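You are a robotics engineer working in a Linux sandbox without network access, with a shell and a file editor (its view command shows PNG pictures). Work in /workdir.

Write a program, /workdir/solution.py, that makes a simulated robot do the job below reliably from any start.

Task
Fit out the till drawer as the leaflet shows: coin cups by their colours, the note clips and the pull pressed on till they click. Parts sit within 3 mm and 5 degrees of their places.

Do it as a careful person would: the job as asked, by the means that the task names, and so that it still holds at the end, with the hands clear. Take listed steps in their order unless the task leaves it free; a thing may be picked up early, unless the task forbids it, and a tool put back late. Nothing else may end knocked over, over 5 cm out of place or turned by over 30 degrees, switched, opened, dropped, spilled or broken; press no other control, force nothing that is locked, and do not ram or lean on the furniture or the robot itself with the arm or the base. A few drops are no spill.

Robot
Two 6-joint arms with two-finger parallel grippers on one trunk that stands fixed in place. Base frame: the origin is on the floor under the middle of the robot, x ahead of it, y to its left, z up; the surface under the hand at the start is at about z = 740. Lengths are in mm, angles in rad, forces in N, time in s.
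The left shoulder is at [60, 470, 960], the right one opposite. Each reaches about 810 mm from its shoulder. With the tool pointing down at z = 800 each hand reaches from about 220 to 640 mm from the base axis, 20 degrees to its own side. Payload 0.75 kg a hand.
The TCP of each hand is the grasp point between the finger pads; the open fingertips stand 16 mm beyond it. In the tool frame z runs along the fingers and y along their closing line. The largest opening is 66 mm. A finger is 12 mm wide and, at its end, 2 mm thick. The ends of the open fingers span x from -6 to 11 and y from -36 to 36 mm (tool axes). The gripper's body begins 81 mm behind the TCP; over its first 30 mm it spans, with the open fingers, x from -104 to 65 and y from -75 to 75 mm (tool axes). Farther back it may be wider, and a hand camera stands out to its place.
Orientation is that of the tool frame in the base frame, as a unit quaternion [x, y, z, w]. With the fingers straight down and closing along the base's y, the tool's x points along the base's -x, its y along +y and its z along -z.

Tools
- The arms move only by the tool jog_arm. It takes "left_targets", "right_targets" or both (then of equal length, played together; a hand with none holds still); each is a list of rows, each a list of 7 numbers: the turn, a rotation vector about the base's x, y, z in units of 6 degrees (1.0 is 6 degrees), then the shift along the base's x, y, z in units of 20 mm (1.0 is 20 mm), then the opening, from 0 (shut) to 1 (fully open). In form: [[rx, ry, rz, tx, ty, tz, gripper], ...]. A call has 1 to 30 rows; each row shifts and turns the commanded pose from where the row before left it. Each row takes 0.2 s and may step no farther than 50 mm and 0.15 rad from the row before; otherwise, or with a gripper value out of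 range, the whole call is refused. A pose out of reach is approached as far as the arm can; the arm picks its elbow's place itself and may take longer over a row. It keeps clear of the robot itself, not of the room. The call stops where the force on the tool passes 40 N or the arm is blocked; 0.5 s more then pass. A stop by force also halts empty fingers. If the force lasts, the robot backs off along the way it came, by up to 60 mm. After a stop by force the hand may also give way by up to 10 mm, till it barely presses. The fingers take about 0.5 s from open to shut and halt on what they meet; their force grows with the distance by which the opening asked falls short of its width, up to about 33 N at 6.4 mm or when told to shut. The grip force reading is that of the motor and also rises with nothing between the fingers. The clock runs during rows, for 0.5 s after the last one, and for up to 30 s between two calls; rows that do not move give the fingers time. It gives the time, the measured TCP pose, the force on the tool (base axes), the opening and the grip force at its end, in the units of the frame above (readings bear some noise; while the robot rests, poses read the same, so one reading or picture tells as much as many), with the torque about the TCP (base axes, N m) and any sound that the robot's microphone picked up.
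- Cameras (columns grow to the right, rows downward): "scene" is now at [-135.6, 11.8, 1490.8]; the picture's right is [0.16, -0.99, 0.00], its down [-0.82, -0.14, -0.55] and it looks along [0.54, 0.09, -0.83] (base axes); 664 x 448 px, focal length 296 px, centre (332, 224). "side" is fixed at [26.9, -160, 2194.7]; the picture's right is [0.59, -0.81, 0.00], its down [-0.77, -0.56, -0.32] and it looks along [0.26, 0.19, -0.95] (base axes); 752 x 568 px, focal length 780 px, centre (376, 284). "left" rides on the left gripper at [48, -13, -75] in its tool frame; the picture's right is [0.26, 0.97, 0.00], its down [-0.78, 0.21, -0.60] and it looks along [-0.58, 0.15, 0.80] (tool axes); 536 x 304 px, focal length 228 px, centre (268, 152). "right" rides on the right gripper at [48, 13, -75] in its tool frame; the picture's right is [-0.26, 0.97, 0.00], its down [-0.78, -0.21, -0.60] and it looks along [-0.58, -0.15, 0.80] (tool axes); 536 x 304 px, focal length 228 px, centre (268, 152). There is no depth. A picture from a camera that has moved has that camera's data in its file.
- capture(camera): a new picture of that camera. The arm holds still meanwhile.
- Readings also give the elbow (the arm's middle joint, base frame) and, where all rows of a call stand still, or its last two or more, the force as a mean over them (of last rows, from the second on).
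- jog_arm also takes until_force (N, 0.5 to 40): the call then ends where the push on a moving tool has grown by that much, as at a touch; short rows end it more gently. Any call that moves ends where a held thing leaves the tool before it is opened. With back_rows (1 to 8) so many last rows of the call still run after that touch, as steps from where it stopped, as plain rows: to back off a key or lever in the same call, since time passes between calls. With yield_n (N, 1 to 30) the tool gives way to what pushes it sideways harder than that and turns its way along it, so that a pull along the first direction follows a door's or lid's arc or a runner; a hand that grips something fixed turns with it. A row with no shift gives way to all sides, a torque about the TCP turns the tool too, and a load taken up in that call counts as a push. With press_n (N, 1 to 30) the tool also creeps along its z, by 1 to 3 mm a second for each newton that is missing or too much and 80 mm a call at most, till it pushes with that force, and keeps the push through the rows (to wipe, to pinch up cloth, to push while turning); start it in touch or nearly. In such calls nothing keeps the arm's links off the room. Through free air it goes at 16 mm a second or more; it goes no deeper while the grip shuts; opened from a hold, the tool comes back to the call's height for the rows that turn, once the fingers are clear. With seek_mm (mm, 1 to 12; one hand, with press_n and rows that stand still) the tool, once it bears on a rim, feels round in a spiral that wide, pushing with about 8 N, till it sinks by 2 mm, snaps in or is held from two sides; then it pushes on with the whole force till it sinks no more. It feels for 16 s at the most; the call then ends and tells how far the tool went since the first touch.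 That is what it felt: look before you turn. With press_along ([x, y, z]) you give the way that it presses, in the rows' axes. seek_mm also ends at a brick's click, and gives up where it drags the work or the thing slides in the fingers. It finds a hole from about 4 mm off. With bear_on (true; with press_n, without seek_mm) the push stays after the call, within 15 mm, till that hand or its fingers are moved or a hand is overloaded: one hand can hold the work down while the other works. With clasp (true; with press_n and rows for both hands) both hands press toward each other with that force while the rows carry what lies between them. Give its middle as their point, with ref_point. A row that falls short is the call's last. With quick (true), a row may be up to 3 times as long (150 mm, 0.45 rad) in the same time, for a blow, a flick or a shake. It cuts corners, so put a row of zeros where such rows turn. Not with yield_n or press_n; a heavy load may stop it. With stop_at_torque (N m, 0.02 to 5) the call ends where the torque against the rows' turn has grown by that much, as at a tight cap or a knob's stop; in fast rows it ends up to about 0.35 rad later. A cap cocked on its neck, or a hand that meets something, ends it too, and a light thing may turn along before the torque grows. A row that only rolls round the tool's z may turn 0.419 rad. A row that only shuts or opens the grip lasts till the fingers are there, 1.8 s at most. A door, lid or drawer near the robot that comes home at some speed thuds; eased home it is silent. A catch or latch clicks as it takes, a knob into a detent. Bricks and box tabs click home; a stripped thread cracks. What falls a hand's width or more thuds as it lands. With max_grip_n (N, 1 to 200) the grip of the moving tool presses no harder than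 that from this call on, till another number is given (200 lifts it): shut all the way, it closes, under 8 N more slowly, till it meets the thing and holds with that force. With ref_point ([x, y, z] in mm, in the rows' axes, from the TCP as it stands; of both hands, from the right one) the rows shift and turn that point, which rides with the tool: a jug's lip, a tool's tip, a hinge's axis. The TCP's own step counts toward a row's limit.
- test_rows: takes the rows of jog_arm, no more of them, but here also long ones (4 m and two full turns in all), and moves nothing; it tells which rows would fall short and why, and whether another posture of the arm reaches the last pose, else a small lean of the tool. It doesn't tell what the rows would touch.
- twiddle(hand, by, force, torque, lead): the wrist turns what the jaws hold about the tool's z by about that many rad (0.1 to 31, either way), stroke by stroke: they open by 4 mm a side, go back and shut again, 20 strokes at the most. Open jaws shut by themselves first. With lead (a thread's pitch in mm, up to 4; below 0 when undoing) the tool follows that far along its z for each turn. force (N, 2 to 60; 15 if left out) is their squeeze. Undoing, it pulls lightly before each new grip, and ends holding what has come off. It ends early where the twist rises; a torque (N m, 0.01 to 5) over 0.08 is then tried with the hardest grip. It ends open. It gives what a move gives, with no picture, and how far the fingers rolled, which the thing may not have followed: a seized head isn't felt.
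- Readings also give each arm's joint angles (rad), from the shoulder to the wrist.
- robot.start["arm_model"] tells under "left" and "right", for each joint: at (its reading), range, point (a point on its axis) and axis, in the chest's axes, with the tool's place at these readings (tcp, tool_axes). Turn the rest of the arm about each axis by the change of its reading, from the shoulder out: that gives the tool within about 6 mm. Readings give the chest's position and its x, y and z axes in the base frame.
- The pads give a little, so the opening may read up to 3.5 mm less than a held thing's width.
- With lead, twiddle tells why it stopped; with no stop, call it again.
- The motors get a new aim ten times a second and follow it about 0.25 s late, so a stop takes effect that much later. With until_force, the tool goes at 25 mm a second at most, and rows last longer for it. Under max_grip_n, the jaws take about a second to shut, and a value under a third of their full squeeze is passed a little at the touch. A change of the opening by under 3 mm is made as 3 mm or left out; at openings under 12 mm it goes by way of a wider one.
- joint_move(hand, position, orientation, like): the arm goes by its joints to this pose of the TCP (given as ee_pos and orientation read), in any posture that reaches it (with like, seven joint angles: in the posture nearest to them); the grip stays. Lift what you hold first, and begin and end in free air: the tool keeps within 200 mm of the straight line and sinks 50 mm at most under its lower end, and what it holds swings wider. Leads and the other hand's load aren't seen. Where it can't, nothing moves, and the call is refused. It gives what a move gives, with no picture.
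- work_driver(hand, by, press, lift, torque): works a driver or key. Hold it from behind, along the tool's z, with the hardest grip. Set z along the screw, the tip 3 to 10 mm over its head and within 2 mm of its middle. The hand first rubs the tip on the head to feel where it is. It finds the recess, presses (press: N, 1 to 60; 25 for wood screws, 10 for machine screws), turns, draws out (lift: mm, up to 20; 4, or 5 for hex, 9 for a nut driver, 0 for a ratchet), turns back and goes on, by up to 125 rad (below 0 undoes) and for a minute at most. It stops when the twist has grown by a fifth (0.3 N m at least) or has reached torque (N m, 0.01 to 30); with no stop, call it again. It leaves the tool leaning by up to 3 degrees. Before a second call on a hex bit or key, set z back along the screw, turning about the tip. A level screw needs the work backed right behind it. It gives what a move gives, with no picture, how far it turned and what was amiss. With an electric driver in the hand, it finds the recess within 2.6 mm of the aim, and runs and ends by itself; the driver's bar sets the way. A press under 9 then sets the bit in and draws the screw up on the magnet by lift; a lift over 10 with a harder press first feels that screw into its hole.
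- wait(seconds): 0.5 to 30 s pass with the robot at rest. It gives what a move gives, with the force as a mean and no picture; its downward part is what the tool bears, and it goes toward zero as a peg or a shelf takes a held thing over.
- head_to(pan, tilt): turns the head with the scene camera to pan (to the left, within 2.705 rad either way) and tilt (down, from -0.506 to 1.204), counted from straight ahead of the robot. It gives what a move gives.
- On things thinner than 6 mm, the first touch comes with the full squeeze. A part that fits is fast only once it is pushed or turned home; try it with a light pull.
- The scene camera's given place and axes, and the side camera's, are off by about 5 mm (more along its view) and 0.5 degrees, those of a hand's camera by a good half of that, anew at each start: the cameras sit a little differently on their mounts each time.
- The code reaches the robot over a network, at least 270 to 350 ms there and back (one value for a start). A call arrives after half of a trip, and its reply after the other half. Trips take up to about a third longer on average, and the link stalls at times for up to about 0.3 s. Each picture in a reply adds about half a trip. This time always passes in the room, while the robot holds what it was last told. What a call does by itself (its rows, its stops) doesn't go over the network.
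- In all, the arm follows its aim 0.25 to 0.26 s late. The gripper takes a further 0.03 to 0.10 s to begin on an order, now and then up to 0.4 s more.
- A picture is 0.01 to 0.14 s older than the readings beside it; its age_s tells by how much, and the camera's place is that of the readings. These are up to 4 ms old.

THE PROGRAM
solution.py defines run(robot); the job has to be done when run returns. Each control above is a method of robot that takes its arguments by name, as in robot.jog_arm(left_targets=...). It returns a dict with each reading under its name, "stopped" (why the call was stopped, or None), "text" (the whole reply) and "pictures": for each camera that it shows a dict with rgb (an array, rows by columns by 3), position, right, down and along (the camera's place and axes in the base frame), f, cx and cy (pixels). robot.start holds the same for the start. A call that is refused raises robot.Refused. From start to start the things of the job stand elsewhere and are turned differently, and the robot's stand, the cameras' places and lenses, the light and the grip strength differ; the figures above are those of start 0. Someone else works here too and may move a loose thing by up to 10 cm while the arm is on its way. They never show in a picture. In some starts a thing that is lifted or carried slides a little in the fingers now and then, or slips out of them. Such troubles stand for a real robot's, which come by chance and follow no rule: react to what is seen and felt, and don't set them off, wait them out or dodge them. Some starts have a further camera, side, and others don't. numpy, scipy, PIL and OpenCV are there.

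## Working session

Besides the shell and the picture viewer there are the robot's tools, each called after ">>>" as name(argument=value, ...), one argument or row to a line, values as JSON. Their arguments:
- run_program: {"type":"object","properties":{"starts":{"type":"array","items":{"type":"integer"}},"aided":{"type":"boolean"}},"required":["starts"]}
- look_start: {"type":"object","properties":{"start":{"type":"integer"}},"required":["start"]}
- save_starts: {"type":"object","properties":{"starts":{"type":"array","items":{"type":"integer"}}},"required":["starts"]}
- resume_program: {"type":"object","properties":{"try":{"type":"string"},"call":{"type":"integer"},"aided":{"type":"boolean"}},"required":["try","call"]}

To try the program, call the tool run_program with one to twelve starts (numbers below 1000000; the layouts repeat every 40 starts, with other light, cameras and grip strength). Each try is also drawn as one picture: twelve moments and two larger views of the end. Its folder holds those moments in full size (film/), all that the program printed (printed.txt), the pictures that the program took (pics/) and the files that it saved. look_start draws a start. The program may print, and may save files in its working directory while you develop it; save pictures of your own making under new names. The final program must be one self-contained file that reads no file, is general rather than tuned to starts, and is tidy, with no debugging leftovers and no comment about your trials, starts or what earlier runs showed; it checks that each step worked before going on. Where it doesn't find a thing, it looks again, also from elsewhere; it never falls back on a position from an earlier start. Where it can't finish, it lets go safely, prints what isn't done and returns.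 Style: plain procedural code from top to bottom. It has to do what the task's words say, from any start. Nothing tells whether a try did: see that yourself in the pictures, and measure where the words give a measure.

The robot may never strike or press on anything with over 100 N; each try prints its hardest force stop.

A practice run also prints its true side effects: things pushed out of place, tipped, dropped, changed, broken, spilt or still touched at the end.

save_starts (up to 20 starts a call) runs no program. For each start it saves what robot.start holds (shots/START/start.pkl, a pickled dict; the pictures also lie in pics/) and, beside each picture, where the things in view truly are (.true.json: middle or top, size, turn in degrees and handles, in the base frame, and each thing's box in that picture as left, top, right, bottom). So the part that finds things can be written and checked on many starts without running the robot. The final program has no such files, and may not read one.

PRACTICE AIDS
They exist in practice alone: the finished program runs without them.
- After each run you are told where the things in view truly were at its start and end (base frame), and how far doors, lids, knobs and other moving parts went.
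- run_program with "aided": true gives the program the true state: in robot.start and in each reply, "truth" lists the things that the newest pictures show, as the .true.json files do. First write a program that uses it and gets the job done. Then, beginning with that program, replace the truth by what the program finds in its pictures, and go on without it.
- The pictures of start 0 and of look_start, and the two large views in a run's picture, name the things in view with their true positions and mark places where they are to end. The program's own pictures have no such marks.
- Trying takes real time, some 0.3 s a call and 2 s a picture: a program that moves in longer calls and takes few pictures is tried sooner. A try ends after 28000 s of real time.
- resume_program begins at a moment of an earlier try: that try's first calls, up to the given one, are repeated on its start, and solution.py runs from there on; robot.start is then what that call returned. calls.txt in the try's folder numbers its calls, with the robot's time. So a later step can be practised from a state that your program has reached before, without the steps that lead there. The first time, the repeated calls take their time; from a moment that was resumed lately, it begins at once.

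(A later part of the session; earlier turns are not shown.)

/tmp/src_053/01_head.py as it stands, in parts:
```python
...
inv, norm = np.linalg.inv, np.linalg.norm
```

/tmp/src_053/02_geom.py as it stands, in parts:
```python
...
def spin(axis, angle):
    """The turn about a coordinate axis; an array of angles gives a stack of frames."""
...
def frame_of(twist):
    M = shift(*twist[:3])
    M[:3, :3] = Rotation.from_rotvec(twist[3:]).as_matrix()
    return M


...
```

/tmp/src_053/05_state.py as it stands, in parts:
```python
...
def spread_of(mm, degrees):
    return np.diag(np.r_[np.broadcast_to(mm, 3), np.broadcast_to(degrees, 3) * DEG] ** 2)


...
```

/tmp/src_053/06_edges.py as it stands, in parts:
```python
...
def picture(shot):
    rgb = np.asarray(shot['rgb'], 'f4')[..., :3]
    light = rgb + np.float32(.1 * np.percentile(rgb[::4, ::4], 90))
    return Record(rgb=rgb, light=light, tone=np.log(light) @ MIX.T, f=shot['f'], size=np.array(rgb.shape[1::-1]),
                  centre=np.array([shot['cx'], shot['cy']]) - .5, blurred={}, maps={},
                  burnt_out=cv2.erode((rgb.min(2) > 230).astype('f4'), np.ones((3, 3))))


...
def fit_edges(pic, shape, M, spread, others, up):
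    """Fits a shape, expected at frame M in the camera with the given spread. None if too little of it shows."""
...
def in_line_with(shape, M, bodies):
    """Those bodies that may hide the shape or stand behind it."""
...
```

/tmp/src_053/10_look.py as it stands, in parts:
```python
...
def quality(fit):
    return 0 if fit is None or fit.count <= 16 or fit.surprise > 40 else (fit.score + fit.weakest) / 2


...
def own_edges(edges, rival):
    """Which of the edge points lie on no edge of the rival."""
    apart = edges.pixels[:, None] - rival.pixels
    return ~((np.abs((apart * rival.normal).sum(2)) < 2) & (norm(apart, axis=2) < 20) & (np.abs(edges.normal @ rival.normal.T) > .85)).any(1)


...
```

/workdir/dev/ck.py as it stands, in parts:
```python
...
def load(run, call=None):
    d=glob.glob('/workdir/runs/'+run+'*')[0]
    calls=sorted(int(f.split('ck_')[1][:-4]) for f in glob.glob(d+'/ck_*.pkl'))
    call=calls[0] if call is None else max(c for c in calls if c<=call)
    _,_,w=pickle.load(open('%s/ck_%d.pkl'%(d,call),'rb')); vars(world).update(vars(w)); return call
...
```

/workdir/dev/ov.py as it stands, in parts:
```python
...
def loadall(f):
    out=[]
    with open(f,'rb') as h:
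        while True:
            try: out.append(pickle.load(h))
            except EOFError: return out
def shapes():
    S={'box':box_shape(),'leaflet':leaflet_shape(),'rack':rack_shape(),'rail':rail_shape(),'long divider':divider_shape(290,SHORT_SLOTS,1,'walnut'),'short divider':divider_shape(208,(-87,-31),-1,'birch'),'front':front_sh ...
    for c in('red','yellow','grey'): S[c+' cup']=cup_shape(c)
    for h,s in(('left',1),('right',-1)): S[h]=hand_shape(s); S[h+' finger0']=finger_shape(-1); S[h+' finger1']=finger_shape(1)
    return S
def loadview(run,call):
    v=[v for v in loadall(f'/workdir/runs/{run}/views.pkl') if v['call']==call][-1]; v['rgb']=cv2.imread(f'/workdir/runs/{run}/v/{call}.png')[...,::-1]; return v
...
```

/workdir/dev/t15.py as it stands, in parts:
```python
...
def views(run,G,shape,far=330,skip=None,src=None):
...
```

View /workdir/v/m.png

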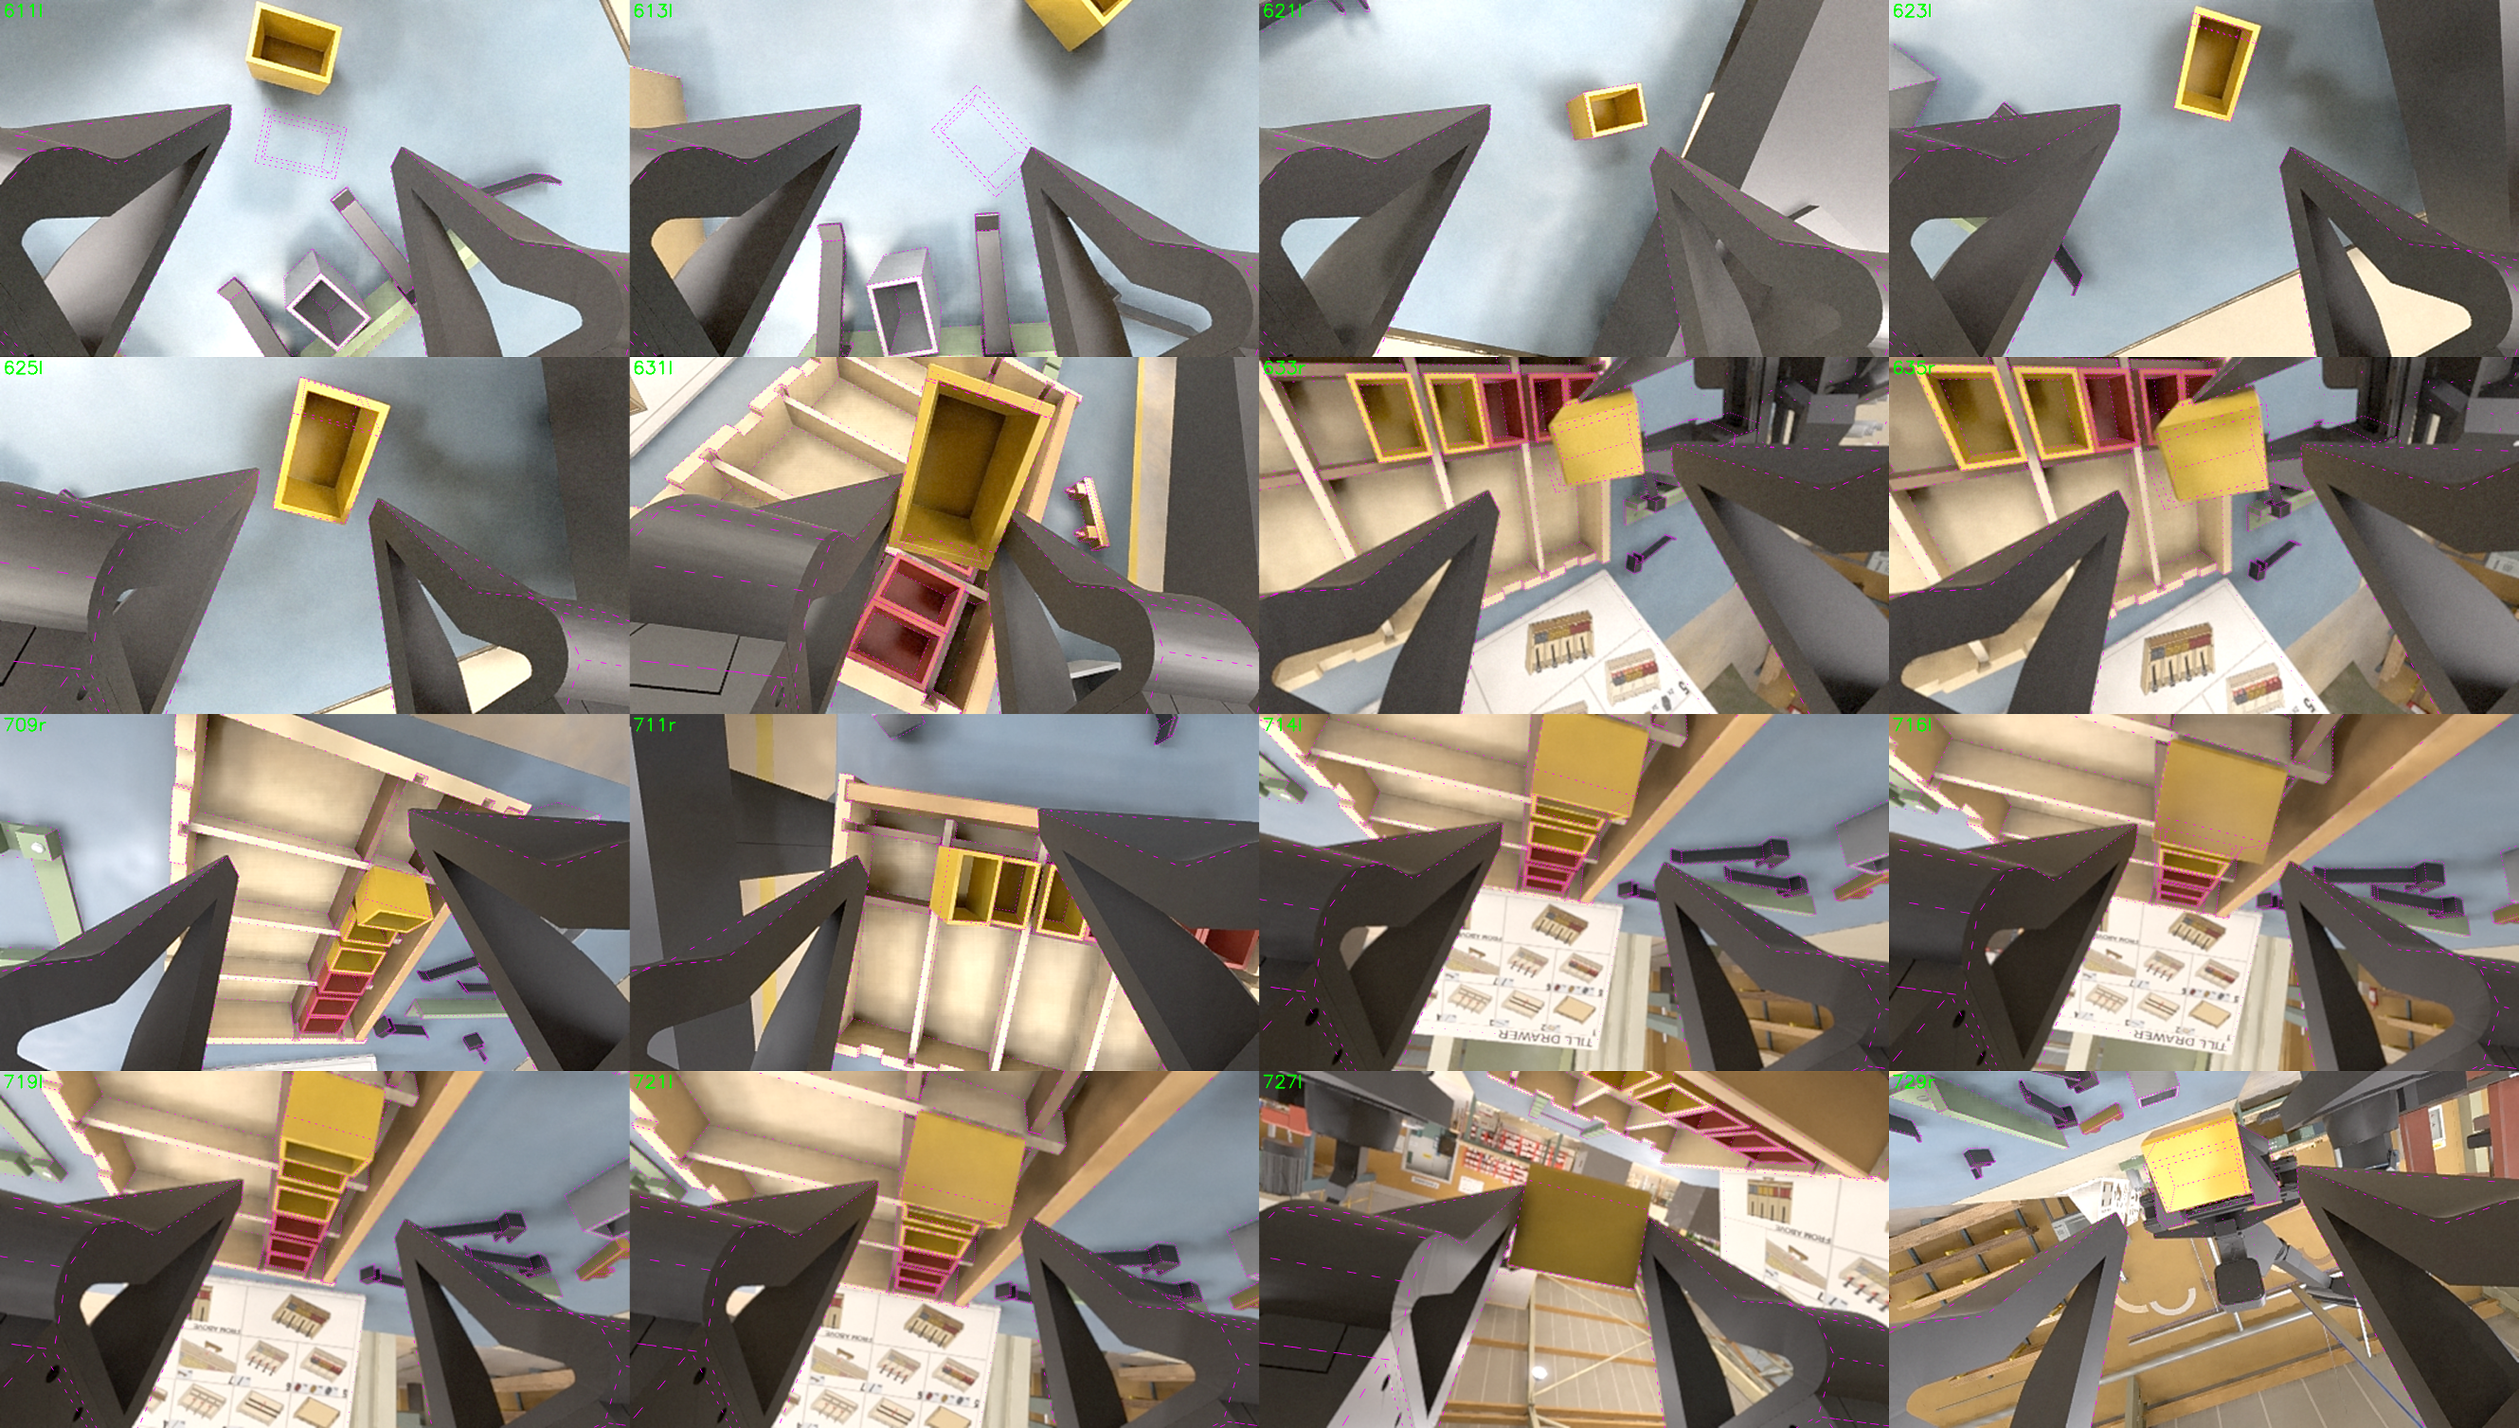

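```bash
cd /workdir; cat src/06_edges.py; cat dev/ov.py; ls dev; sed -n 1,70p src/05_state.py
```

```text
# ---------------------------------------------------------------- fitting a shape's edges to a picture

MIX = np.array([[.3, .5, .2], [1, -1, 0], [0, 1, -1]], 'f4')


def picture(shot):
    rgb = np.asarray(shot['rgb'], 'f4')[..., :3]
    light = rgb + np.float32(.1 * np.percentile(rgb[::4, ::4], 90))
    return Record(rgb=rgb, light=light, tone=np.log(light) @ MIX.T, f=shot['f'], size=np.array(rgb.shape[1::-1]),
                  centre=np.array([shot['cx'], shot['cy']]) - .5, blurred={}, maps={},
                  burnt_out=cv2.erode((rgb.min(2) > 230).astype('f4'), np.ones((3, 3))))


def project(pic, points):
    return points[..., :2] / np.maximum(points[..., 2:], 1) * pic.f + pic.centre


def rays_through(pic, pixels):
    return np.c_[(pixels - pic.centre) / pic.f, np.ones(len(pixels))]


def sample(image, pixels):
    where = pixels.reshape(len(pixels), -1, 2).astype('f4')
    values = cv2.remap(image, where, None, cv2.INTER_LINEAR, borderMode=cv2.BORDER_REPLICATE)
    return values.reshape(pixels.shape[:-1] + image.shape[2:])


def stage(pic, bodies, up):
    """The pieces of the bodies, each (shape, frame in the camera), made ready for tracing rays."""
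    normals = np.vstack([shape.planes[..., :3] @ M[:3, :3].T for shape, M in bodies])
    offsets = np.vstack([shape.planes[..., 3] - shape.planes[..., :3] @ (M[:3, 3] @ M[:3, :3]) for shape, M in bodies])
    corners = np.vstack([apply(M, shape.corners) for shape, M in bodies])
    pixels, ahead = project(pic, corners), corners[..., Z].max(1) > 1
    tint = np.vstack([shape.tint for shape, _ in bodies]) * (.72 + .28 * normals @ up)[..., None]
    return Record(planes=np.dstack([normals, offsets])[ahead], tint=tint[ahead], pixels=pixels[ahead],
                  low=pixels[ahead].min(1), high=pixels[ahead].max(1))


def trace(pic, scene, pixels):
    """The depth and the tone that the model shows at the pixels."""
    u, v = pixels[:, :1], pixels[:, 1:]
    ray, piece = np.nonzero((u > scene.low[:, 0]) & (u < scene.high[:, 0]) & (v > scene.low[:, 1]) & (v < scene.high[:, 1]))
    reach, face = enter(scene.planes[piece], np.zeros((len(ray), 3)), rays_through(pic, pixels)[ray])
    order = np.argsort(-reach)[np.isinf(reach).sum():]
    depth, tint = np.full(len(pixels), np.inf), np.tile(np.array(COLOURS['table'], float), (len(pixels), 1))
    depth[ray[order]], tint[ray[order]] = reach[order], scene.tint[piece[order], face[order]]
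    return depth, np.log(tint + 20) @ MIX.T


def visible_edges(pic, shape, M, others, up, spacing=2.):
    """The shape's edge points that show: pixel, normal, expected step of tone, and change with the shape's twist."""
    points = apply(M, shape.points)
    pixels = project(pic, points)
    along = project(pic, points + shape.tangents @ M[:3, :3].T) - pixels
    stretch = norm(along, axis=1)
    keep = (points[:, Z] > 20) & (pixels > 3).all(1) & (pixels < pic.size - 4).all(1) & (stretch * points[:, Z] > .25 * pic.f)
    index = np.flatnonzero(keep & (np.arange(len(keep)) * .618 % 1 < 2.5 * stretch / spacing))
    scene = stage(pic, [(shape, M)] + others, up)
    index = index[trace(pic, scene, pixels[index])[0] > points[index, Z] - .3]
    normal = unit(along[index])[:, ::-1] * [-1, 1]
    (depth_a, tone_a), (depth_b, tone_b) = (trace(pic, scene, pixels[index] + s * normal) for s in (.9, -.9))
    keep = (norm(tone_a - tone_b, axis=1) > .08) & (np.minimum(depth_a, depth_b) > .85 * points[index, Z])
    index, normal = index[keep], normal[keep]
    P = points[index]
    by_shift = np.c_[normal, -(normal * P[:, :2]).sum(1) / P[:, Z]] * pic.f / P[:, 2:] @ M[:3, :3]
    return Record(index=index, pixels=pixels[index], normal=normal, step=(tone_a - tone_b)[keep],
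                  slope=np.c_[by_shift, np.cross(shape.points[index], by_shift)])


def peaks_along(profile, offsets, expected):
    """Where each row of tones has a step like the expected one, and how strong it is."""
    step = profile[:, 4:] - profile[:, :-4]
    match = np.einsum('nkc,nc->nk', step, unit(expected))
    a, b, c = match[:, :-2], match[:, 1:-1], match[:, 2:]
    peak = (b > a) & (b >= c) & (b > .03) & (b > .6 * norm(step[:, 1:-1], axis=2))
    where = offsets[3:-3] + .5 * np.clip(.5 * (a - c) / np.minimum(a - 2 * b + c, -1e-9), -.5, .5)
    return where, peak * np.clip(b / (.4 * norm(expected, axis=1, keepdims=True)), 0, 1)


def edge_peaks(pic, edges, reach):
    """The picture's steps across each edge. Where light and shade spoil a step, that of the hue alone will do."""
    offsets = np.arange(-reach - 1.5, reach + 1.6, .5)
    line = edges.pixels[:, None] + offsets[:, None] * edges.normal[:, None]
    light = sum(sample(pic.light, line + a * edges.normal[:, None, ::-1] * [1, -1]) for a in (-1, 0, 1))
    where, strength = peaks_along((light / light.mean(1, keepdims=True)) @ MIX.T, offsets, edges.step)
    hue_where, hue = peaks_along(np.log(light) @ MIX.T * [.5, 1, 1], offsets, edges.step * [1e-6, 1, 1])
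    by_hue = (hue > .6) & (norm(edges.step[:, 1:], axis=1, keepdims=True) > .25) & (cv2.dilate(strength, np.ones((1, 7))) < .2)
    return np.where(by_hue, hue_where, where), np.where(by_hue, .7 * hue, strength)


def search_twist(pic, edges, spread):
    """The twist, drawn from the given spread, that lays the edges best on the picture's."""
    pick = rng.permutation(len(edges.index))[:160]
    pixels, normal, slope, step = edges.pixels[pick], edges.normal[pick], edges.slope[pick], edges.step[pick]
    weight = (step / (step ** 2).sum(1, keepdims=True)).astype('f4')
    doubt = np.sqrt(np.mean((slope @ spread * slope).sum(1)))
    tries = np.vstack([np.zeros(6), rng.multivariate_normal(np.zeros(6), spread, int(np.clip(150 * doubt, 400, 2500)))])
    for width in np.minimum([5, 4, 3, 2, 1.5], max(1.5, round(doubt / 2))):
        if width not in pic.blurred:
            pic.blurred[width] = cv2.GaussianBlur(pic.tone, None, .6 * width)
        at = pixels + (tries @ slope.T)[..., None] * normal
        seen = sample(pic.blurred[width], at + width * normal) - sample(pic.blurred[width], at - width * normal)
        score = np.clip(np.einsum('knc,nc->kn', seen, weight), -.3, .7).mean(1)
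        best = tries[np.argsort(.002 * (tries @ inv(spread) * tries).sum(1) - score)[:20]]
        scatter = rng.multivariate_normal(np.zeros(6), .3 * np.cov(best.T) + .002 * spread, 300)
        tries = np.vstack([best, np.tile(best, (15, 1)) + scatter])
    return best[0]


def fit_edges(pic, shape, M, spread, others, up):
    """Fits a shape, expected at frame M in the camera with the given spread. None if too little of it shows."""
    twist, prior = np.zeros(6), inv(spread)
    edges = visible_edges(pic, shape, M, others, up)
    if len(edges.index) < 10:
        return None
    doubt = np.sqrt(np.mean((edges.slope @ spread * edges.slope).sum(1)))
    if doubt > 2.5:
        twist = search_twist(pic, edges, spread)
    for reach, widths in [(6, (3, 2, 2)), (4, (2, 1.5, 1, 1)), (3, (1, .7, .7))][0 if doubt > 2.5 else 1:]:
        if twist.any():
            edges = visible_edges(pic, shape, M @ frame_of(twist), others, up)
        if len(edges.index) < 10:
            return None
        where, strength = edge_peaks(pic, edges, reach)
        change = np.zeros(6)
        for width in widths:
            weights = strength * np.exp(-.5 * ((where - (edges.slope @ change)[:, None]) / width) ** 2)
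            total = weights.sum(1)
            found, trust = (weights * where).sum(1) / (total + 1e-12), total / (total + .15)
            weighted = edges.slope.T * trust / (width ** 2 * (2 + len(trust) / 60))
            info, pull = weighted @ edges.slope, weighted @ (found + edges.slope @ twist)
            change = np.linalg.solve(info + prior, pull) - twist
        twist = twist + change
    ways, trust = unit(edges.slope[:, :3]), np.maximum(trust, .4 * sample(pic.burnt_out, edges.pixels))
    shares = np.linalg.solve(ways.T @ ways + 5 * np.eye(3), ways.T * trust @ ways + 5 * trust.mean() * np.eye(3))
    return Record(twist=twist, info=info, pull=pull, score=trust.mean(), count=len(trust), edges=edges, trust=trust,
                  surprise=twist @ prior @ twist, weakest=np.linalg.eigvals(shares).real.min())


def in_line_with(shape, M, bodies):
    """Those bodies that may hide the shape or stand behind it."""
    def cone(shape, M):
        middle = apply(M, shape.middle)
        return unit(middle), np.pi if norm(middle) < shape.radius else np.arcsin(shape.radius / norm(middle))
    axis, width = cone(shape, M)
    cones = [cone(*body) for body in bodies]
    return [body for body, (a, w) in zip(bodies, cones) if np.arccos(np.clip(a @ axis, -1, 1)) < w + width + .1]


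def bodies_in_view(camera, but=None):
    """All known bodies as (shape, frame in the camera), but for one thing and what is in it."""
    bodies = [(node.shape, pose(node)) for node in world.nodes if node.shape is not None and known(node)
              and node is not camera.parent and (but is None or node is not but and node.parent is not but)]
    bodies += [body for arm in world.arms if arm is not camera.parent for body in limbs(arm)]
    view = inv(pose(camera))
    return [(shape, view @ M) for shape, M in bodies]


def neighbours(camera, thing, M):
    """The bodies that matter to the look of a thing at frame M in the camera."""
    contents = [(node.shape, M @ node.M) for node in world.nodes if node.parent is thing]
    return in_line_with(thing.shape, M, bodies_in_view(camera, thing)) + contents


def match(camera, thing, M=None, spread=None):
    """Fits the thing in the camera's last picture, from where it is expected or from frame M on."""
    view = inv(pose(camera))
    M = view @ (pose(thing) if M is None else M)
    spread = relation(thing, camera)[1] if spread is None else spread
    return fit_edges(camera.pic, thing.shape, M, spread, neighbours(camera, thing, M), view[:3, Z])
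"""ov.py RUN cols scale call...  : overlays of the believed world on the pictures"""
from lib import *
def loadall(f):
    out=[]
    with open(f,'rb') as h:
        while True:
            try: out.append(pickle.load(h))
            except EOFError: return out
def shapes():
    S={'box':box_shape(),'leaflet':leaflet_shape(),'rack':rack_shape(),'rail':rail_shape(),'long divider':divider_shape(290,SHORT_SLOTS,1,'walnut'),'short divider':divider_shape(208,(-87,-31),-1,'birch'),'front':front_shape(),'note clip':clip_shape(),'pull':pull_shape()}
    for c in('red','yellow','grey'): S[c+' cup']=cup_shape(c)
    for h,s in(('left',1),('right',-1)): S[h]=hand_shape(s); S[h+' finger0']=finger_shape(-1); S[h+' finger1']=finger_shape(1)
    return S
def loadview(run,call):
    v=[v for v in loadall(f'/workdir/runs/{run}/views.pkl') if v['call']==call][-1]; v['rgb']=cv2.imread(f'/workdir/runs/{run}/v/{call}.png')[...,::-1]; return v
if __name__=='__main__':
    os.system('rm -f /workdir/v/m.png')
    run=glob.glob('/workdir/runs/'+sys.argv[1]+'*')[0].split('/')[-1]; S=shapes(); ims=[]
    for a in sys.argv[4:]:
        raw=a.endswith('r'); a=a.rstrip('r').split(':'); v=loadview(run,int(a[0])); pic=picture(v)
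        B=[(S[n],inv(v['C'])@M) for n,M in v['bodies'] if n in S and n!=v['cam']]; sc=2 if len(a)==1 else 4
        im=overlay(pic,B,show=[] if raw else None,scale=sc)
        if len(a)>1: x,y=int(a[1]),int(a[2]); im=np.ascontiguousarray(im[y*4:y*4+608,x*4:x*4+1072])
        cv2.putText(im,a[0]+v['cam'][0],(5,28),0,1,(0,255,0),2); ims.append(im)
    mont(ims,int(sys.argv[2]),float(sys.argv[3]))
__pycache__
build.py
cfg.json
ck.py
e1.py
e2.py
e3.py
e30.py
e31.py
e32.py
e33.py
e34.py
ex.py
exp.py
fake.py
finger.pkl
found9.pkl
hooks.py
jg.py
kin.py
lib.py
mkck.py
models.py
mont.py
mv.py
names.py
ov.py
p1.py
p2.py
p3.py
pm.py
rp.py
shapefit.py
shapes1.pkl
st.py
sub.py
t1.py
t10.py
t11.py
t12.py
t13.py
t14.py
t15.py
t16.py
t17.py
t2.py
t20.py
t21.py
t22.py
t23.py
t24.py
t25.py
t3.py
t30.py
t31.py
t32.py
t33.py
t34.py
t4.py
t40.py
t41.py
t42.py
t5.py
t50.py
t51.py
t52.py
t53.py
t54.py
t55.py
t56.py
t57.py
t6.py
t60.py
t61.py
t62.py
t63.py
t64.py
t65.py
t7.py
t70.py
t71.py
t72.py
t73.py
t8.py
t80.py
t81.py
t82.py
t83.py
t84.py
t85.py
t86.py
t87.py
t88.py
t9.py
top.py
tr.sh
vc.py
views58.pkl
# ---------------------------------------------------------------- what is known, and how well

world = Record(nodes=[], cov=np.zeros((0, 0)))


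def spread_of(mm, degrees):
    return np.diag(np.r_[np.broadcast_to(mm, 3), np.broadcast_to(degrees, 3) * DEG] ** 2)


def add_node(name, parent, M, spread, shape=None, **more):
    """Something with six unknowns in the filter. Its frame M is counted from its parent's and is None till found."""
    n = len(world.cov)
    node = Record(name=name, parent=parent, M=M, shape=shape, slot=slice(n, n + 6), side=0, **more)
    world.nodes.append(node)
    world.cov = np.pad(world.cov, (0, 6))
    doubt(node, spread)
    return node


def doubt(node, spread):
    world.cov[node.slot] = world.cov[:, node.slot] = 0
    world.cov[node.slot, node.slot] = spread


def pose(node):
    return np.eye(4) if node is None else pose(node.parent) @ node.M


def known(node):
    return node is None or node.M is not None and known(node.parent)


def loosen(thing, spread, about=None):
    """Adds doubt about the thing's place, counted in the given frame, else in the base's axes at the thing."""
    M = pose(thing)
    turn = adjoint(inv(M) @ (shift(*M[:3, 3]) if about is None else about))
    world.cov[thing.slot, thing.slot] += turn @ spread @ turn.T


def put(thing, parent, M, spread, about=None):
    """Takes the thing to be at frame M and to go with the parent from now on."""
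    thing.parent, thing.M = parent, inv(pose(parent)) @ M
    doubt(thing, 0)
    loosen(thing, spread, about)


def sway(node):
    """How the node's frame moves, as a twist in the base frame, with each of the filter's unknowns."""
    J = np.zeros((6, len(world.cov)))
    while node is not None:
        if node.side:
            J[:, node.slot] = J[:, node.play.slot] = joint_twists(node.side, backward(node.side, node.M))
        else:
            J[:, node.slot] = adjoint(pose(node))
        node = node.parent
    return J


def relation(thing, viewer):
    """How the thing's frame, seen from the viewer, moves with the unknowns; and the spread that this gives."""
    J = adjoint(inv(pose(thing))) @ (sway(thing) - sway(viewer))
    return J, J @ world.cov @ J.T + spread_of(.02, .01)


def learn(thing, viewer, fit):
    """Takes a fit of the thing in the viewer's picture into the filter."""
    J, spread = relation(thing, viewer)
    gain = world.cov @ J.T @ inv(np.eye(6) + fit.info @ (spread + spread_of(.08, .04)))
    change = gain @ fit.pull
    world.cov = world.cov - gain @ fit.info @ J @ world.cov
```

```bash
cd /workdir/dev; cat > t90.py <<'EOF'
from ov import *
S=shapes()
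TURNS=[]
for m in Rotation.create_group('O').as_matrix().round():
    M=np.eye(4); M[:3,:3]=m
    if not any(np.allclose(M@spin(Z,np.pi),T) for T in TURNS): TURNS.append(M)
def rivals(v,k,spread=spread_of(4,4),n=2):
    pic=picture(v); view=inv(v['C']); name,M=v['bodies'][k]
    others=[(S[n],view@B) for j,(n,B) in enumerate(v['bodies']) if n in S and n!=v['cam'] and j!=k]
    others=in_line_with(S[name],view@M,others); out=[]
    for T in TURNS:
        f=max((fit_edges(pic,S[name],view@M@T,spread,others,view[:3,Z]) for _ in range(n)),key=quality)
        out.append((quality(f),0 if f is None else f.count,0 if f is None else (f.trust-.45).sum()))
    return np.array(out)
if __name__=='__main__':
  for run,calls in (('054_start180',(617,619,621,623,625,631,633,635)),('054_start183',(707,709,711,714,716,719,721,727,729,755,810,820))):
    for c in calls:
        v=loadview(run,c); box=[M for n,M in v['bodies'] if n=='box'][0]
        ks=[j for j,(n,M) in enumerate(v['bodies']) if n=='yellow cup' and min(norm((inv(box)@M)[:3,3]-[x,-53,28]) for x in (-19.5,19.5))>8]
        if not ks: print(c,'none'); continue
        t=time.time(); o=rivals(v,ks[0])
        print(run[-3:],c,v['cam'][0],'q',(o[:,0]*100).astype(int),'best',o[:,0].argmax(),'ev',o[:,2].astype(int),'best',o[:,2].argmax(),'%.1fs'%(time.time()-t))
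EOF
python3 t90.py
```

```text
617 none
180 619 l q [64 77 63 41 61 49 65 50 50 52 81 57] best 10 ev [10 15 10  1 15  4 21 10  5  5 15  7] best 6 0.3s
180 621 l q [58 72 43 34 44 32 75 40 34 40 68 30] best 6 ev [ 17  22   6  -3   5  -8  23   0  -3   1  35 -13] best 10 0.3s
180 623 l q [62 60 48 29 49 25 81 32 42 33 74 34] best 6 ev [ 17  17   8  -7  10 -16  20  -3   6  -3  42  -2] best 10 0.3s
180 625 l q [60 50 45 34 53 28 82 46 27 38 57 30] best 6 ev [ 17  11   8   0  20 -11  18  14 -13   1  24  -4] best 10 0.4s
180 631 l q [67 49 53 34 40 27 75 42 35 45 51 43] best 6 ev [ 12   7   6   0   2 -17  15   1   0   3  12   3] best 6 0.5s
180 633 r q [37 21 33 40 34 37 57 38 16 35 56 32] best 6 ev [  0 -29  -4   1  -2   0  11   0 -33  -1  11  -3] best 6 0.4s
180 635 r q [29 17 38 33 35 38 51 33 16 35 49 29] best 6 ev [ -7 -40   0  -1  -3   1   9  -3 -32  -1   8  -5] best 6 0.5s
183 707 r q [52 48 40 43 21 54 40 28 38 48 41 47] best 5 ev [ 14   3   2   1 -31  13   1 -20  -2   8   7  10] best 0 0.5s
183 709 r q [29 40 27 31 28 26 41 43 37 34 43 24] best 7 ev [-17  -1 -16 -11 -10 -12   0   3  -3 -11   1 -24] best 7 0.5s
183 711 r q [48 55 36 44 41 48 42 64 45 64 47 61] best 7 ev [ 8 13 -4  3  1  6  2 20  2 32 10 13] best 9 0.4s
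183 714 l q [27 47 48 49 32 46 38 62 48 63 42 22] best 9 ev [-15   4   9   8  -3   7   0   9   6  19   4 -16] best 9 0.5s
183 716 l q [20 47 35 42 35 41 39 65 16 73 70 11] best 9 ev [-26   6   0   3   0   3   1  17 -10  16  13 -42] best 7 0.5s
183 719 l q [48 57 44 56 37 55 42 70 48 70 43 30] best 9 ev [ 5 13  9 14 -1 13  2 20  5 34  2 -8] best 9 0.5s
183 721 l q [29 50 48 40 51 41 42 67 45 69 38 26] best 9 ev [-14   8   7   3   9   3   3  18   6  19   1 -11] best 9 0.5s
183 727 l q [23 49 45 39 45 36 80 79 37 79 81 17] best 10 ev [-22   6   4   1   5   0  17  21   0  28  18 -28] best 9 0.4s
183 729 r q [52 28 43 44 42 39 63 42 23 66 55 43] best 9 ev [  9 -19   2   4   5   2  11   3 -20  17   8   3] best 9 0.4s
183 755 r q [40 23 27 51 45 50 64 58 19 62 65 42] best 10 ev [  1 -25  -5  12  14  11  15  22 -21  14  16   2] best 7 0.5s
183 810 r q [31 17 47 48 45 44 37 30 22 30 36 44] best 3 ev [ -3 -28   7   9   9   6   0  -6 -21  -3   0   4] best 3 0.5s
183 820 r q [33 13 31 44 40 46 33 33 19 24 20 45] best 5 ev [ -2 -27  -3   4   1   5  -2  -1 -22  -9 -11   3] best 5 0.4s
```

```bash
cd /workdir/dev; nproc; cat > t91.py <<'EOF'
from t90 import *
from multiprocessing import Pool
I=[k for k,T in enumerate(TURNS) if not np.allclose(T[:3,:3]*[0,0,1],np.diag([0,0,1])) or abs(T[0,0])<.5]
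def leads(v,k):
    pic=picture(v); view=inv(v['C']); name,M=v['bodies'][k]
    others=[(S[n],view@B) for j,(n,B) in enumerate(v['bodies']) if n in S and n!=v['cam'] and j!=k]
    others=in_line_with(S[name],view@M,others); out=[]
    a=fit_edges(pic,S[name],view@M,spread_of(2,2),others,view[:3,Z])
    if a is None or a.count<=16 or a.score<=.35: return None
    M=M@frame_of(a.twist)
    a=fit_edges(pic,S[name],view@M,spread_of(.05,.02),others,view[:3,Z])
    if a is None: return None
    size=S[name].high-S[name].low
    for i in I:
        T=TURNS[i]; m=np.abs(np.abs(T[:3,:3])@size-size).max()
        b=fit_edges(pic,S[name],view@M@T,spread_of(.05+4*(m>1),.02+4*(m>1)),others,view[:3,Z])
        if b is None: return None
        out.append([np.subtract(*[(p.trust-t)[own_edges(p.edges,q.edges)].sum() for p,q in ((a,b),(b,a))]) for t in (.35,.45)]+[(a.trust-t).sum()-(b.trust-t).sum() for t in (.35,.45)])
    return a.count,quality(a),norm((view@M)[:3,3]),np.array(out)
def job(run):
    res=[]
    V=loadall(f'/workdir/runs/{run}/views.pkl'); V=[v for v in V if v['cam']!='scene']
    for v in V[8:30:2]+V[130:330:7]:
        v['rgb']=cv2.imread(f'/workdir/runs/{run}/v/{v["call"]}.png')[...,::-1]
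        box=[M for n,M in v['bodies'] if n=='box']
        if not box: continue
        for k,(n,M) in enumerate(v['bodies']):
            if 'cup' not in n: continue
            p=(inv(box[0])@M)[:3,3]; seated=abs(p[0])<150 and abs(p[1]+53)<5 and abs(p[2]-28)<3
            if seated: continue
            r=leads(v,k)
            if r: res.append((run,v['call'],n,M[2,3]>770)+r)
    return res
if __name__=='__main__':
    runs=[d.split('/')[-1] for d in sorted(glob.glob('/workdir/runs/054_*')) if d[-3:] not in('180','183')]
    with Pool(4) as p: R=sum(p.map(job,runs),[])
    pickle.dump(R,open('/tmp/t91.pkl','wb')); print(len(R),len(I))
EOF
time python3 t91.py; cat > /tmp/a.py <<'EOF'
import pickle,numpy as np
R=pickle.load(open('/tmp/t91.pkl','rb'))
for held in (False,True):
  for lo,hi in ((16,40),(40,80),(80,140),(140,999)):
    for col in ('red','yellow','grey'):
      r=[x for x in R if x[3]==held and lo<x[4]<=hi and x[2].startswith(col)]
      if not r: continue
      L=np.array([x[7].min(0) for x in r])
      print(held,lo,hi,col,len(r),'d%.0f'%np.median([x[6] for x in r]),'wrong',(L<-2.5).mean(0).round(2),'med',np.median(L,0).round(0),'p5',np.percentile(L,5,0).round(0))
EOF
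python3 /tmp/a.py
```

```text
2
468 11
False 16 40 red 19 d352 wrong [0.11 0.05 0.11 0.11] med [-0. -0.  0.  0.] p5 [-3. -2. -4. -4.]
False 16 40 yellow 22 d450 wrong [0.05 0.09 0.05 0.09] med [ 0.  0. -0. -0.] p5 [-2. -3. -2. -3.]
False 16 40 grey 7 d330 wrong [0.   0.   0.14 0.14] med [-0. -0. -1. -0.] p5 [-1. -1. -3. -3.]
False 40 80 red 60 d293 wrong [0.02 0.03 0.08 0.08] med [0. 0. 4. 4.] p5 [-2. -2. -4. -4.]
False 40 80 yellow 55 d435 wrong [0.09 0.07 0.18 0.24] med [0. 0. 2. 2.] p5 [-4. -4. -4. -5.]
False 40 80 grey 34 d397 wrong [0.09 0.03 0.   0.  ] med [0. 0. 8. 7.] p5 [-3. -2.  0.  0.]
False 80 140 red 41 d282 wrong [0. 0. 0. 0.] med [ 8.  6. 15. 11.] p5 [ 0. -0.  5.  1.]
False 80 140 yellow 52 d269 wrong [0.02 0.02 0.02 0.04] med [ 9.  6. 11.  7.] p5 [-0. -0.  0. -2.]
False 80 140 grey 31 d215 wrong [0. 0. 0. 0.] med [17. 13. 20. 15.] p5 [-0. -1.  9.  6.]
False 140 999 red 26 d219 wrong [0. 0. 0. 0.] med [16. 11. 20. 13.] p5 [12.  7. 15.  9.]
False 140 999 yellow 22 d233 wrong [0. 0. 0. 0.] med [17. 12. 19. 13.] p5 [10.  5. 15.  8.]
False 140 999 grey 5 d213 wrong [0. 0. 0. 0.] med [21. 17. 25. 20.] p5 [14. 13. 23. 17.]
True 40 80 yellow 4 d247 wrong [0. 0. 0. 0.] med [2. 3. 5. 4.] p5 [ 0.  0.  0. -1.]
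True 80 140 red 14 d111 wrong [0. 0. 0. 0.] med [15.  9. 18. 11.] p5 [11.  5. 13.  5.]
True 80 140 yellow 22 d109 wrong [0.09 0.27 0.09 0.23] med [ 9.  5. 12.  7.] p5 [ -3. -10.  -7. -11.]
True 80 140 grey 16 d105 wrong [0. 0. 0. 0.] med [18. 12. 21. 14.] p5 [ 6.  5. 15.  7.]
True 140 999 red 20 d109 wrong [0. 0. 0. 0.] med [21. 14. 22. 15.] p5 [15.  9. 17.  9.]
True 140 999 yellow 14 d109 wrong [0.07 0.43 0.07 0.43] med [6. 0. 8. 2.] p5 [ -3. -12.  -6. -13.]
True 140 999 grey 4 d104 wrong [0. 0. 0. 0.] med [23. 17. 25. 16.] p5 [18. 11. 14.  6.]
real	0m54.125s
user	1m41.270s
sys	0m2.060s
```

```bash
cd /workdir/dev; sed -i 's/for t in (.35,.45)\]+\[(a.trust-t).sum()-(b.trust-t).sum() for t in (.35,.45)\]/for t in (.2,.25,.3,.35)]/' t91.py; python3 t91.py; python3 /tmp/a.py | grep -v "red"; grep -n "unlike\|leads" ../src/*.py | cut -c1-170
```

```text
468 11
False 16 40 yellow 22 d450 wrong [0.09 0.   0.   0.05] med [-0.  0.  0.  0.] p5 [-3. -2. -2. -2.]
False 16 40 grey 7 d330 wrong [0.29 0.   0.   0.  ] med [-1. -0. -0. -0.] p5 [-4. -2. -2. -1.]
False 40 80 yellow 55 d435 wrong [0.11 0.11 0.07 0.09] med [0. 0. 0. 0.] p5 [-3. -3. -3. -4.]
False 40 80 grey 34 d397 wrong [0.24 0.18 0.09 0.09] med [0. 0. 0. 0.] p5 [-6. -5. -5. -4.]
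False 80 140 yellow 52 d269 wrong [0.   0.02 0.02 0.02] med [12. 12. 10.  9.] p5 [ 0.  0.  0. -0.]
False 80 140 grey 31 d215 wrong [0. 0. 0. 0.] med [17. 17. 17. 17.] p5 [-0. -0. -0. -0.]
False 140 999 yellow 22 d233 wrong [0. 0. 0. 0.] med [25. 23. 20. 17.] p5 [15. 13. 12. 10.]
False 140 999 grey 5 d213 wrong [0. 0. 0. 0.] med [26. 26. 24. 21.] p5 [15. 15. 14. 14.]
True 40 80 yellow 4 d247 wrong [0. 0. 0. 0.] med [2. 2. 2. 2.] p5 [0. 1. 1. 0.]
True 80 140 yellow 22 d109 wrong [0.   0.   0.05 0.09] med [14. 12. 11.  8.] p5 [ 3.  1.  1. -3.]
True 80 140 grey 16 d105 wrong [0. 0. 0. 0.] med [19. 19. 19. 17.] p5 [8. 8. 7. 7.]
True 140 999 yellow 14 d109 wrong [0.   0.   0.07 0.07] med [14. 12.  9.  6.] p5 [ 6.  4.  1. -3.]
True 140 999 grey 4 d104 wrong [0. 0. 0. 0.] med [31. 30. 26. 23.] p5 [25. 24. 21. 18.]
../src/10_look.py:73:    exact, leads = spread_of(.05, .02), []
../src/10_look.py:74:    for turn in thing.kind.unlike:
../src/10_look.py:78:        leads.append(np.subtract(*[(a.trust - .35)[own_edges(a.edges, b.edges)].sum() for a, b in (fits, fits[::-1])]))
../src/10_look.py:79:    thing.leads = thing.leads + np.array(leads)
../src/10_look.py:80:    dev_note('  way round', thing.name, np.round(leads, 1), np.round(thing.leads, 1))  # dev
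../src/10_look.py:81:    if thing.leads.min() > -2.5:
../src/10_look.py:83:    turn = thing.kind.unlike[thing.leads.argmin()]
../src/10_look.py:86:    thing.M, thing.leads, world.cov = thing.M @ turn, 0 * thing.leads, change @ world.cov @ change.T
../src/10_look.py:91:    """By how much the thing's way round leads over the others."""
../src/10_look.py:92:    return thing.leads.min(initial=np.inf)
../src/10_look.py:135:        thing.leads, thing.doubts = np.zeros(len(kind.unlike)), 0
../src/10_look.py:162:            rival = visible_edges(camera.pic, thing.shape, M @ thing.kind.unlike[thing.leads.argmin()], others, view[:3, Z])
../src/11_kinds.py:20:def make_kind(name, shape, sites=(), turns=(np.eye(4),), landings=(), alike=(), unlike=(), **more):
../src/11_kinds.py:23:    Turned by a frame in alike it is the same; by one in unlike it only looks much the same."""
../src/11_kinds.py:26:    return Record(name=name, shape=shape, grasps=grasps_on(shape, sites) if sites else None, unlike=unlike,
../src/11_kinds.py:54:                   landings=upright + half[:1], alike=half[2:], unlike=half[:1], usual=0, entry=46, guided=40, push=0),
../src/11_kinds.py:56:                   landings=upright + half[:1], unlike=half, usual=0, entry=34, guided=30, crossing=(13, swing)),
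../src/11_kinds.py:57:             board('front', front_shape(), (-90, -45, 0, 45, 90), upright + flat, unlike=half[2:], entry=46, guided=40)]
../src/11_kinds.py:63:                        unlike=half[:1], entry=40, guided=37, crossing=(26, sway), pokes=pokes, force=15, push=0, plain=colour != 'grey')
../src/11_kinds.py:108:                    misses=0, inspected=False, leads=np.zeros(0))
../src/13_handle.py:47:        part.leads = part.leads + 1
../src/13_handle.py:201:    """Passes the held part on or sets it down, if that leads home at a cost under the limit.
../src/15_seat.py:261:            part.leads = np.minimum(part.leads, 2)
```

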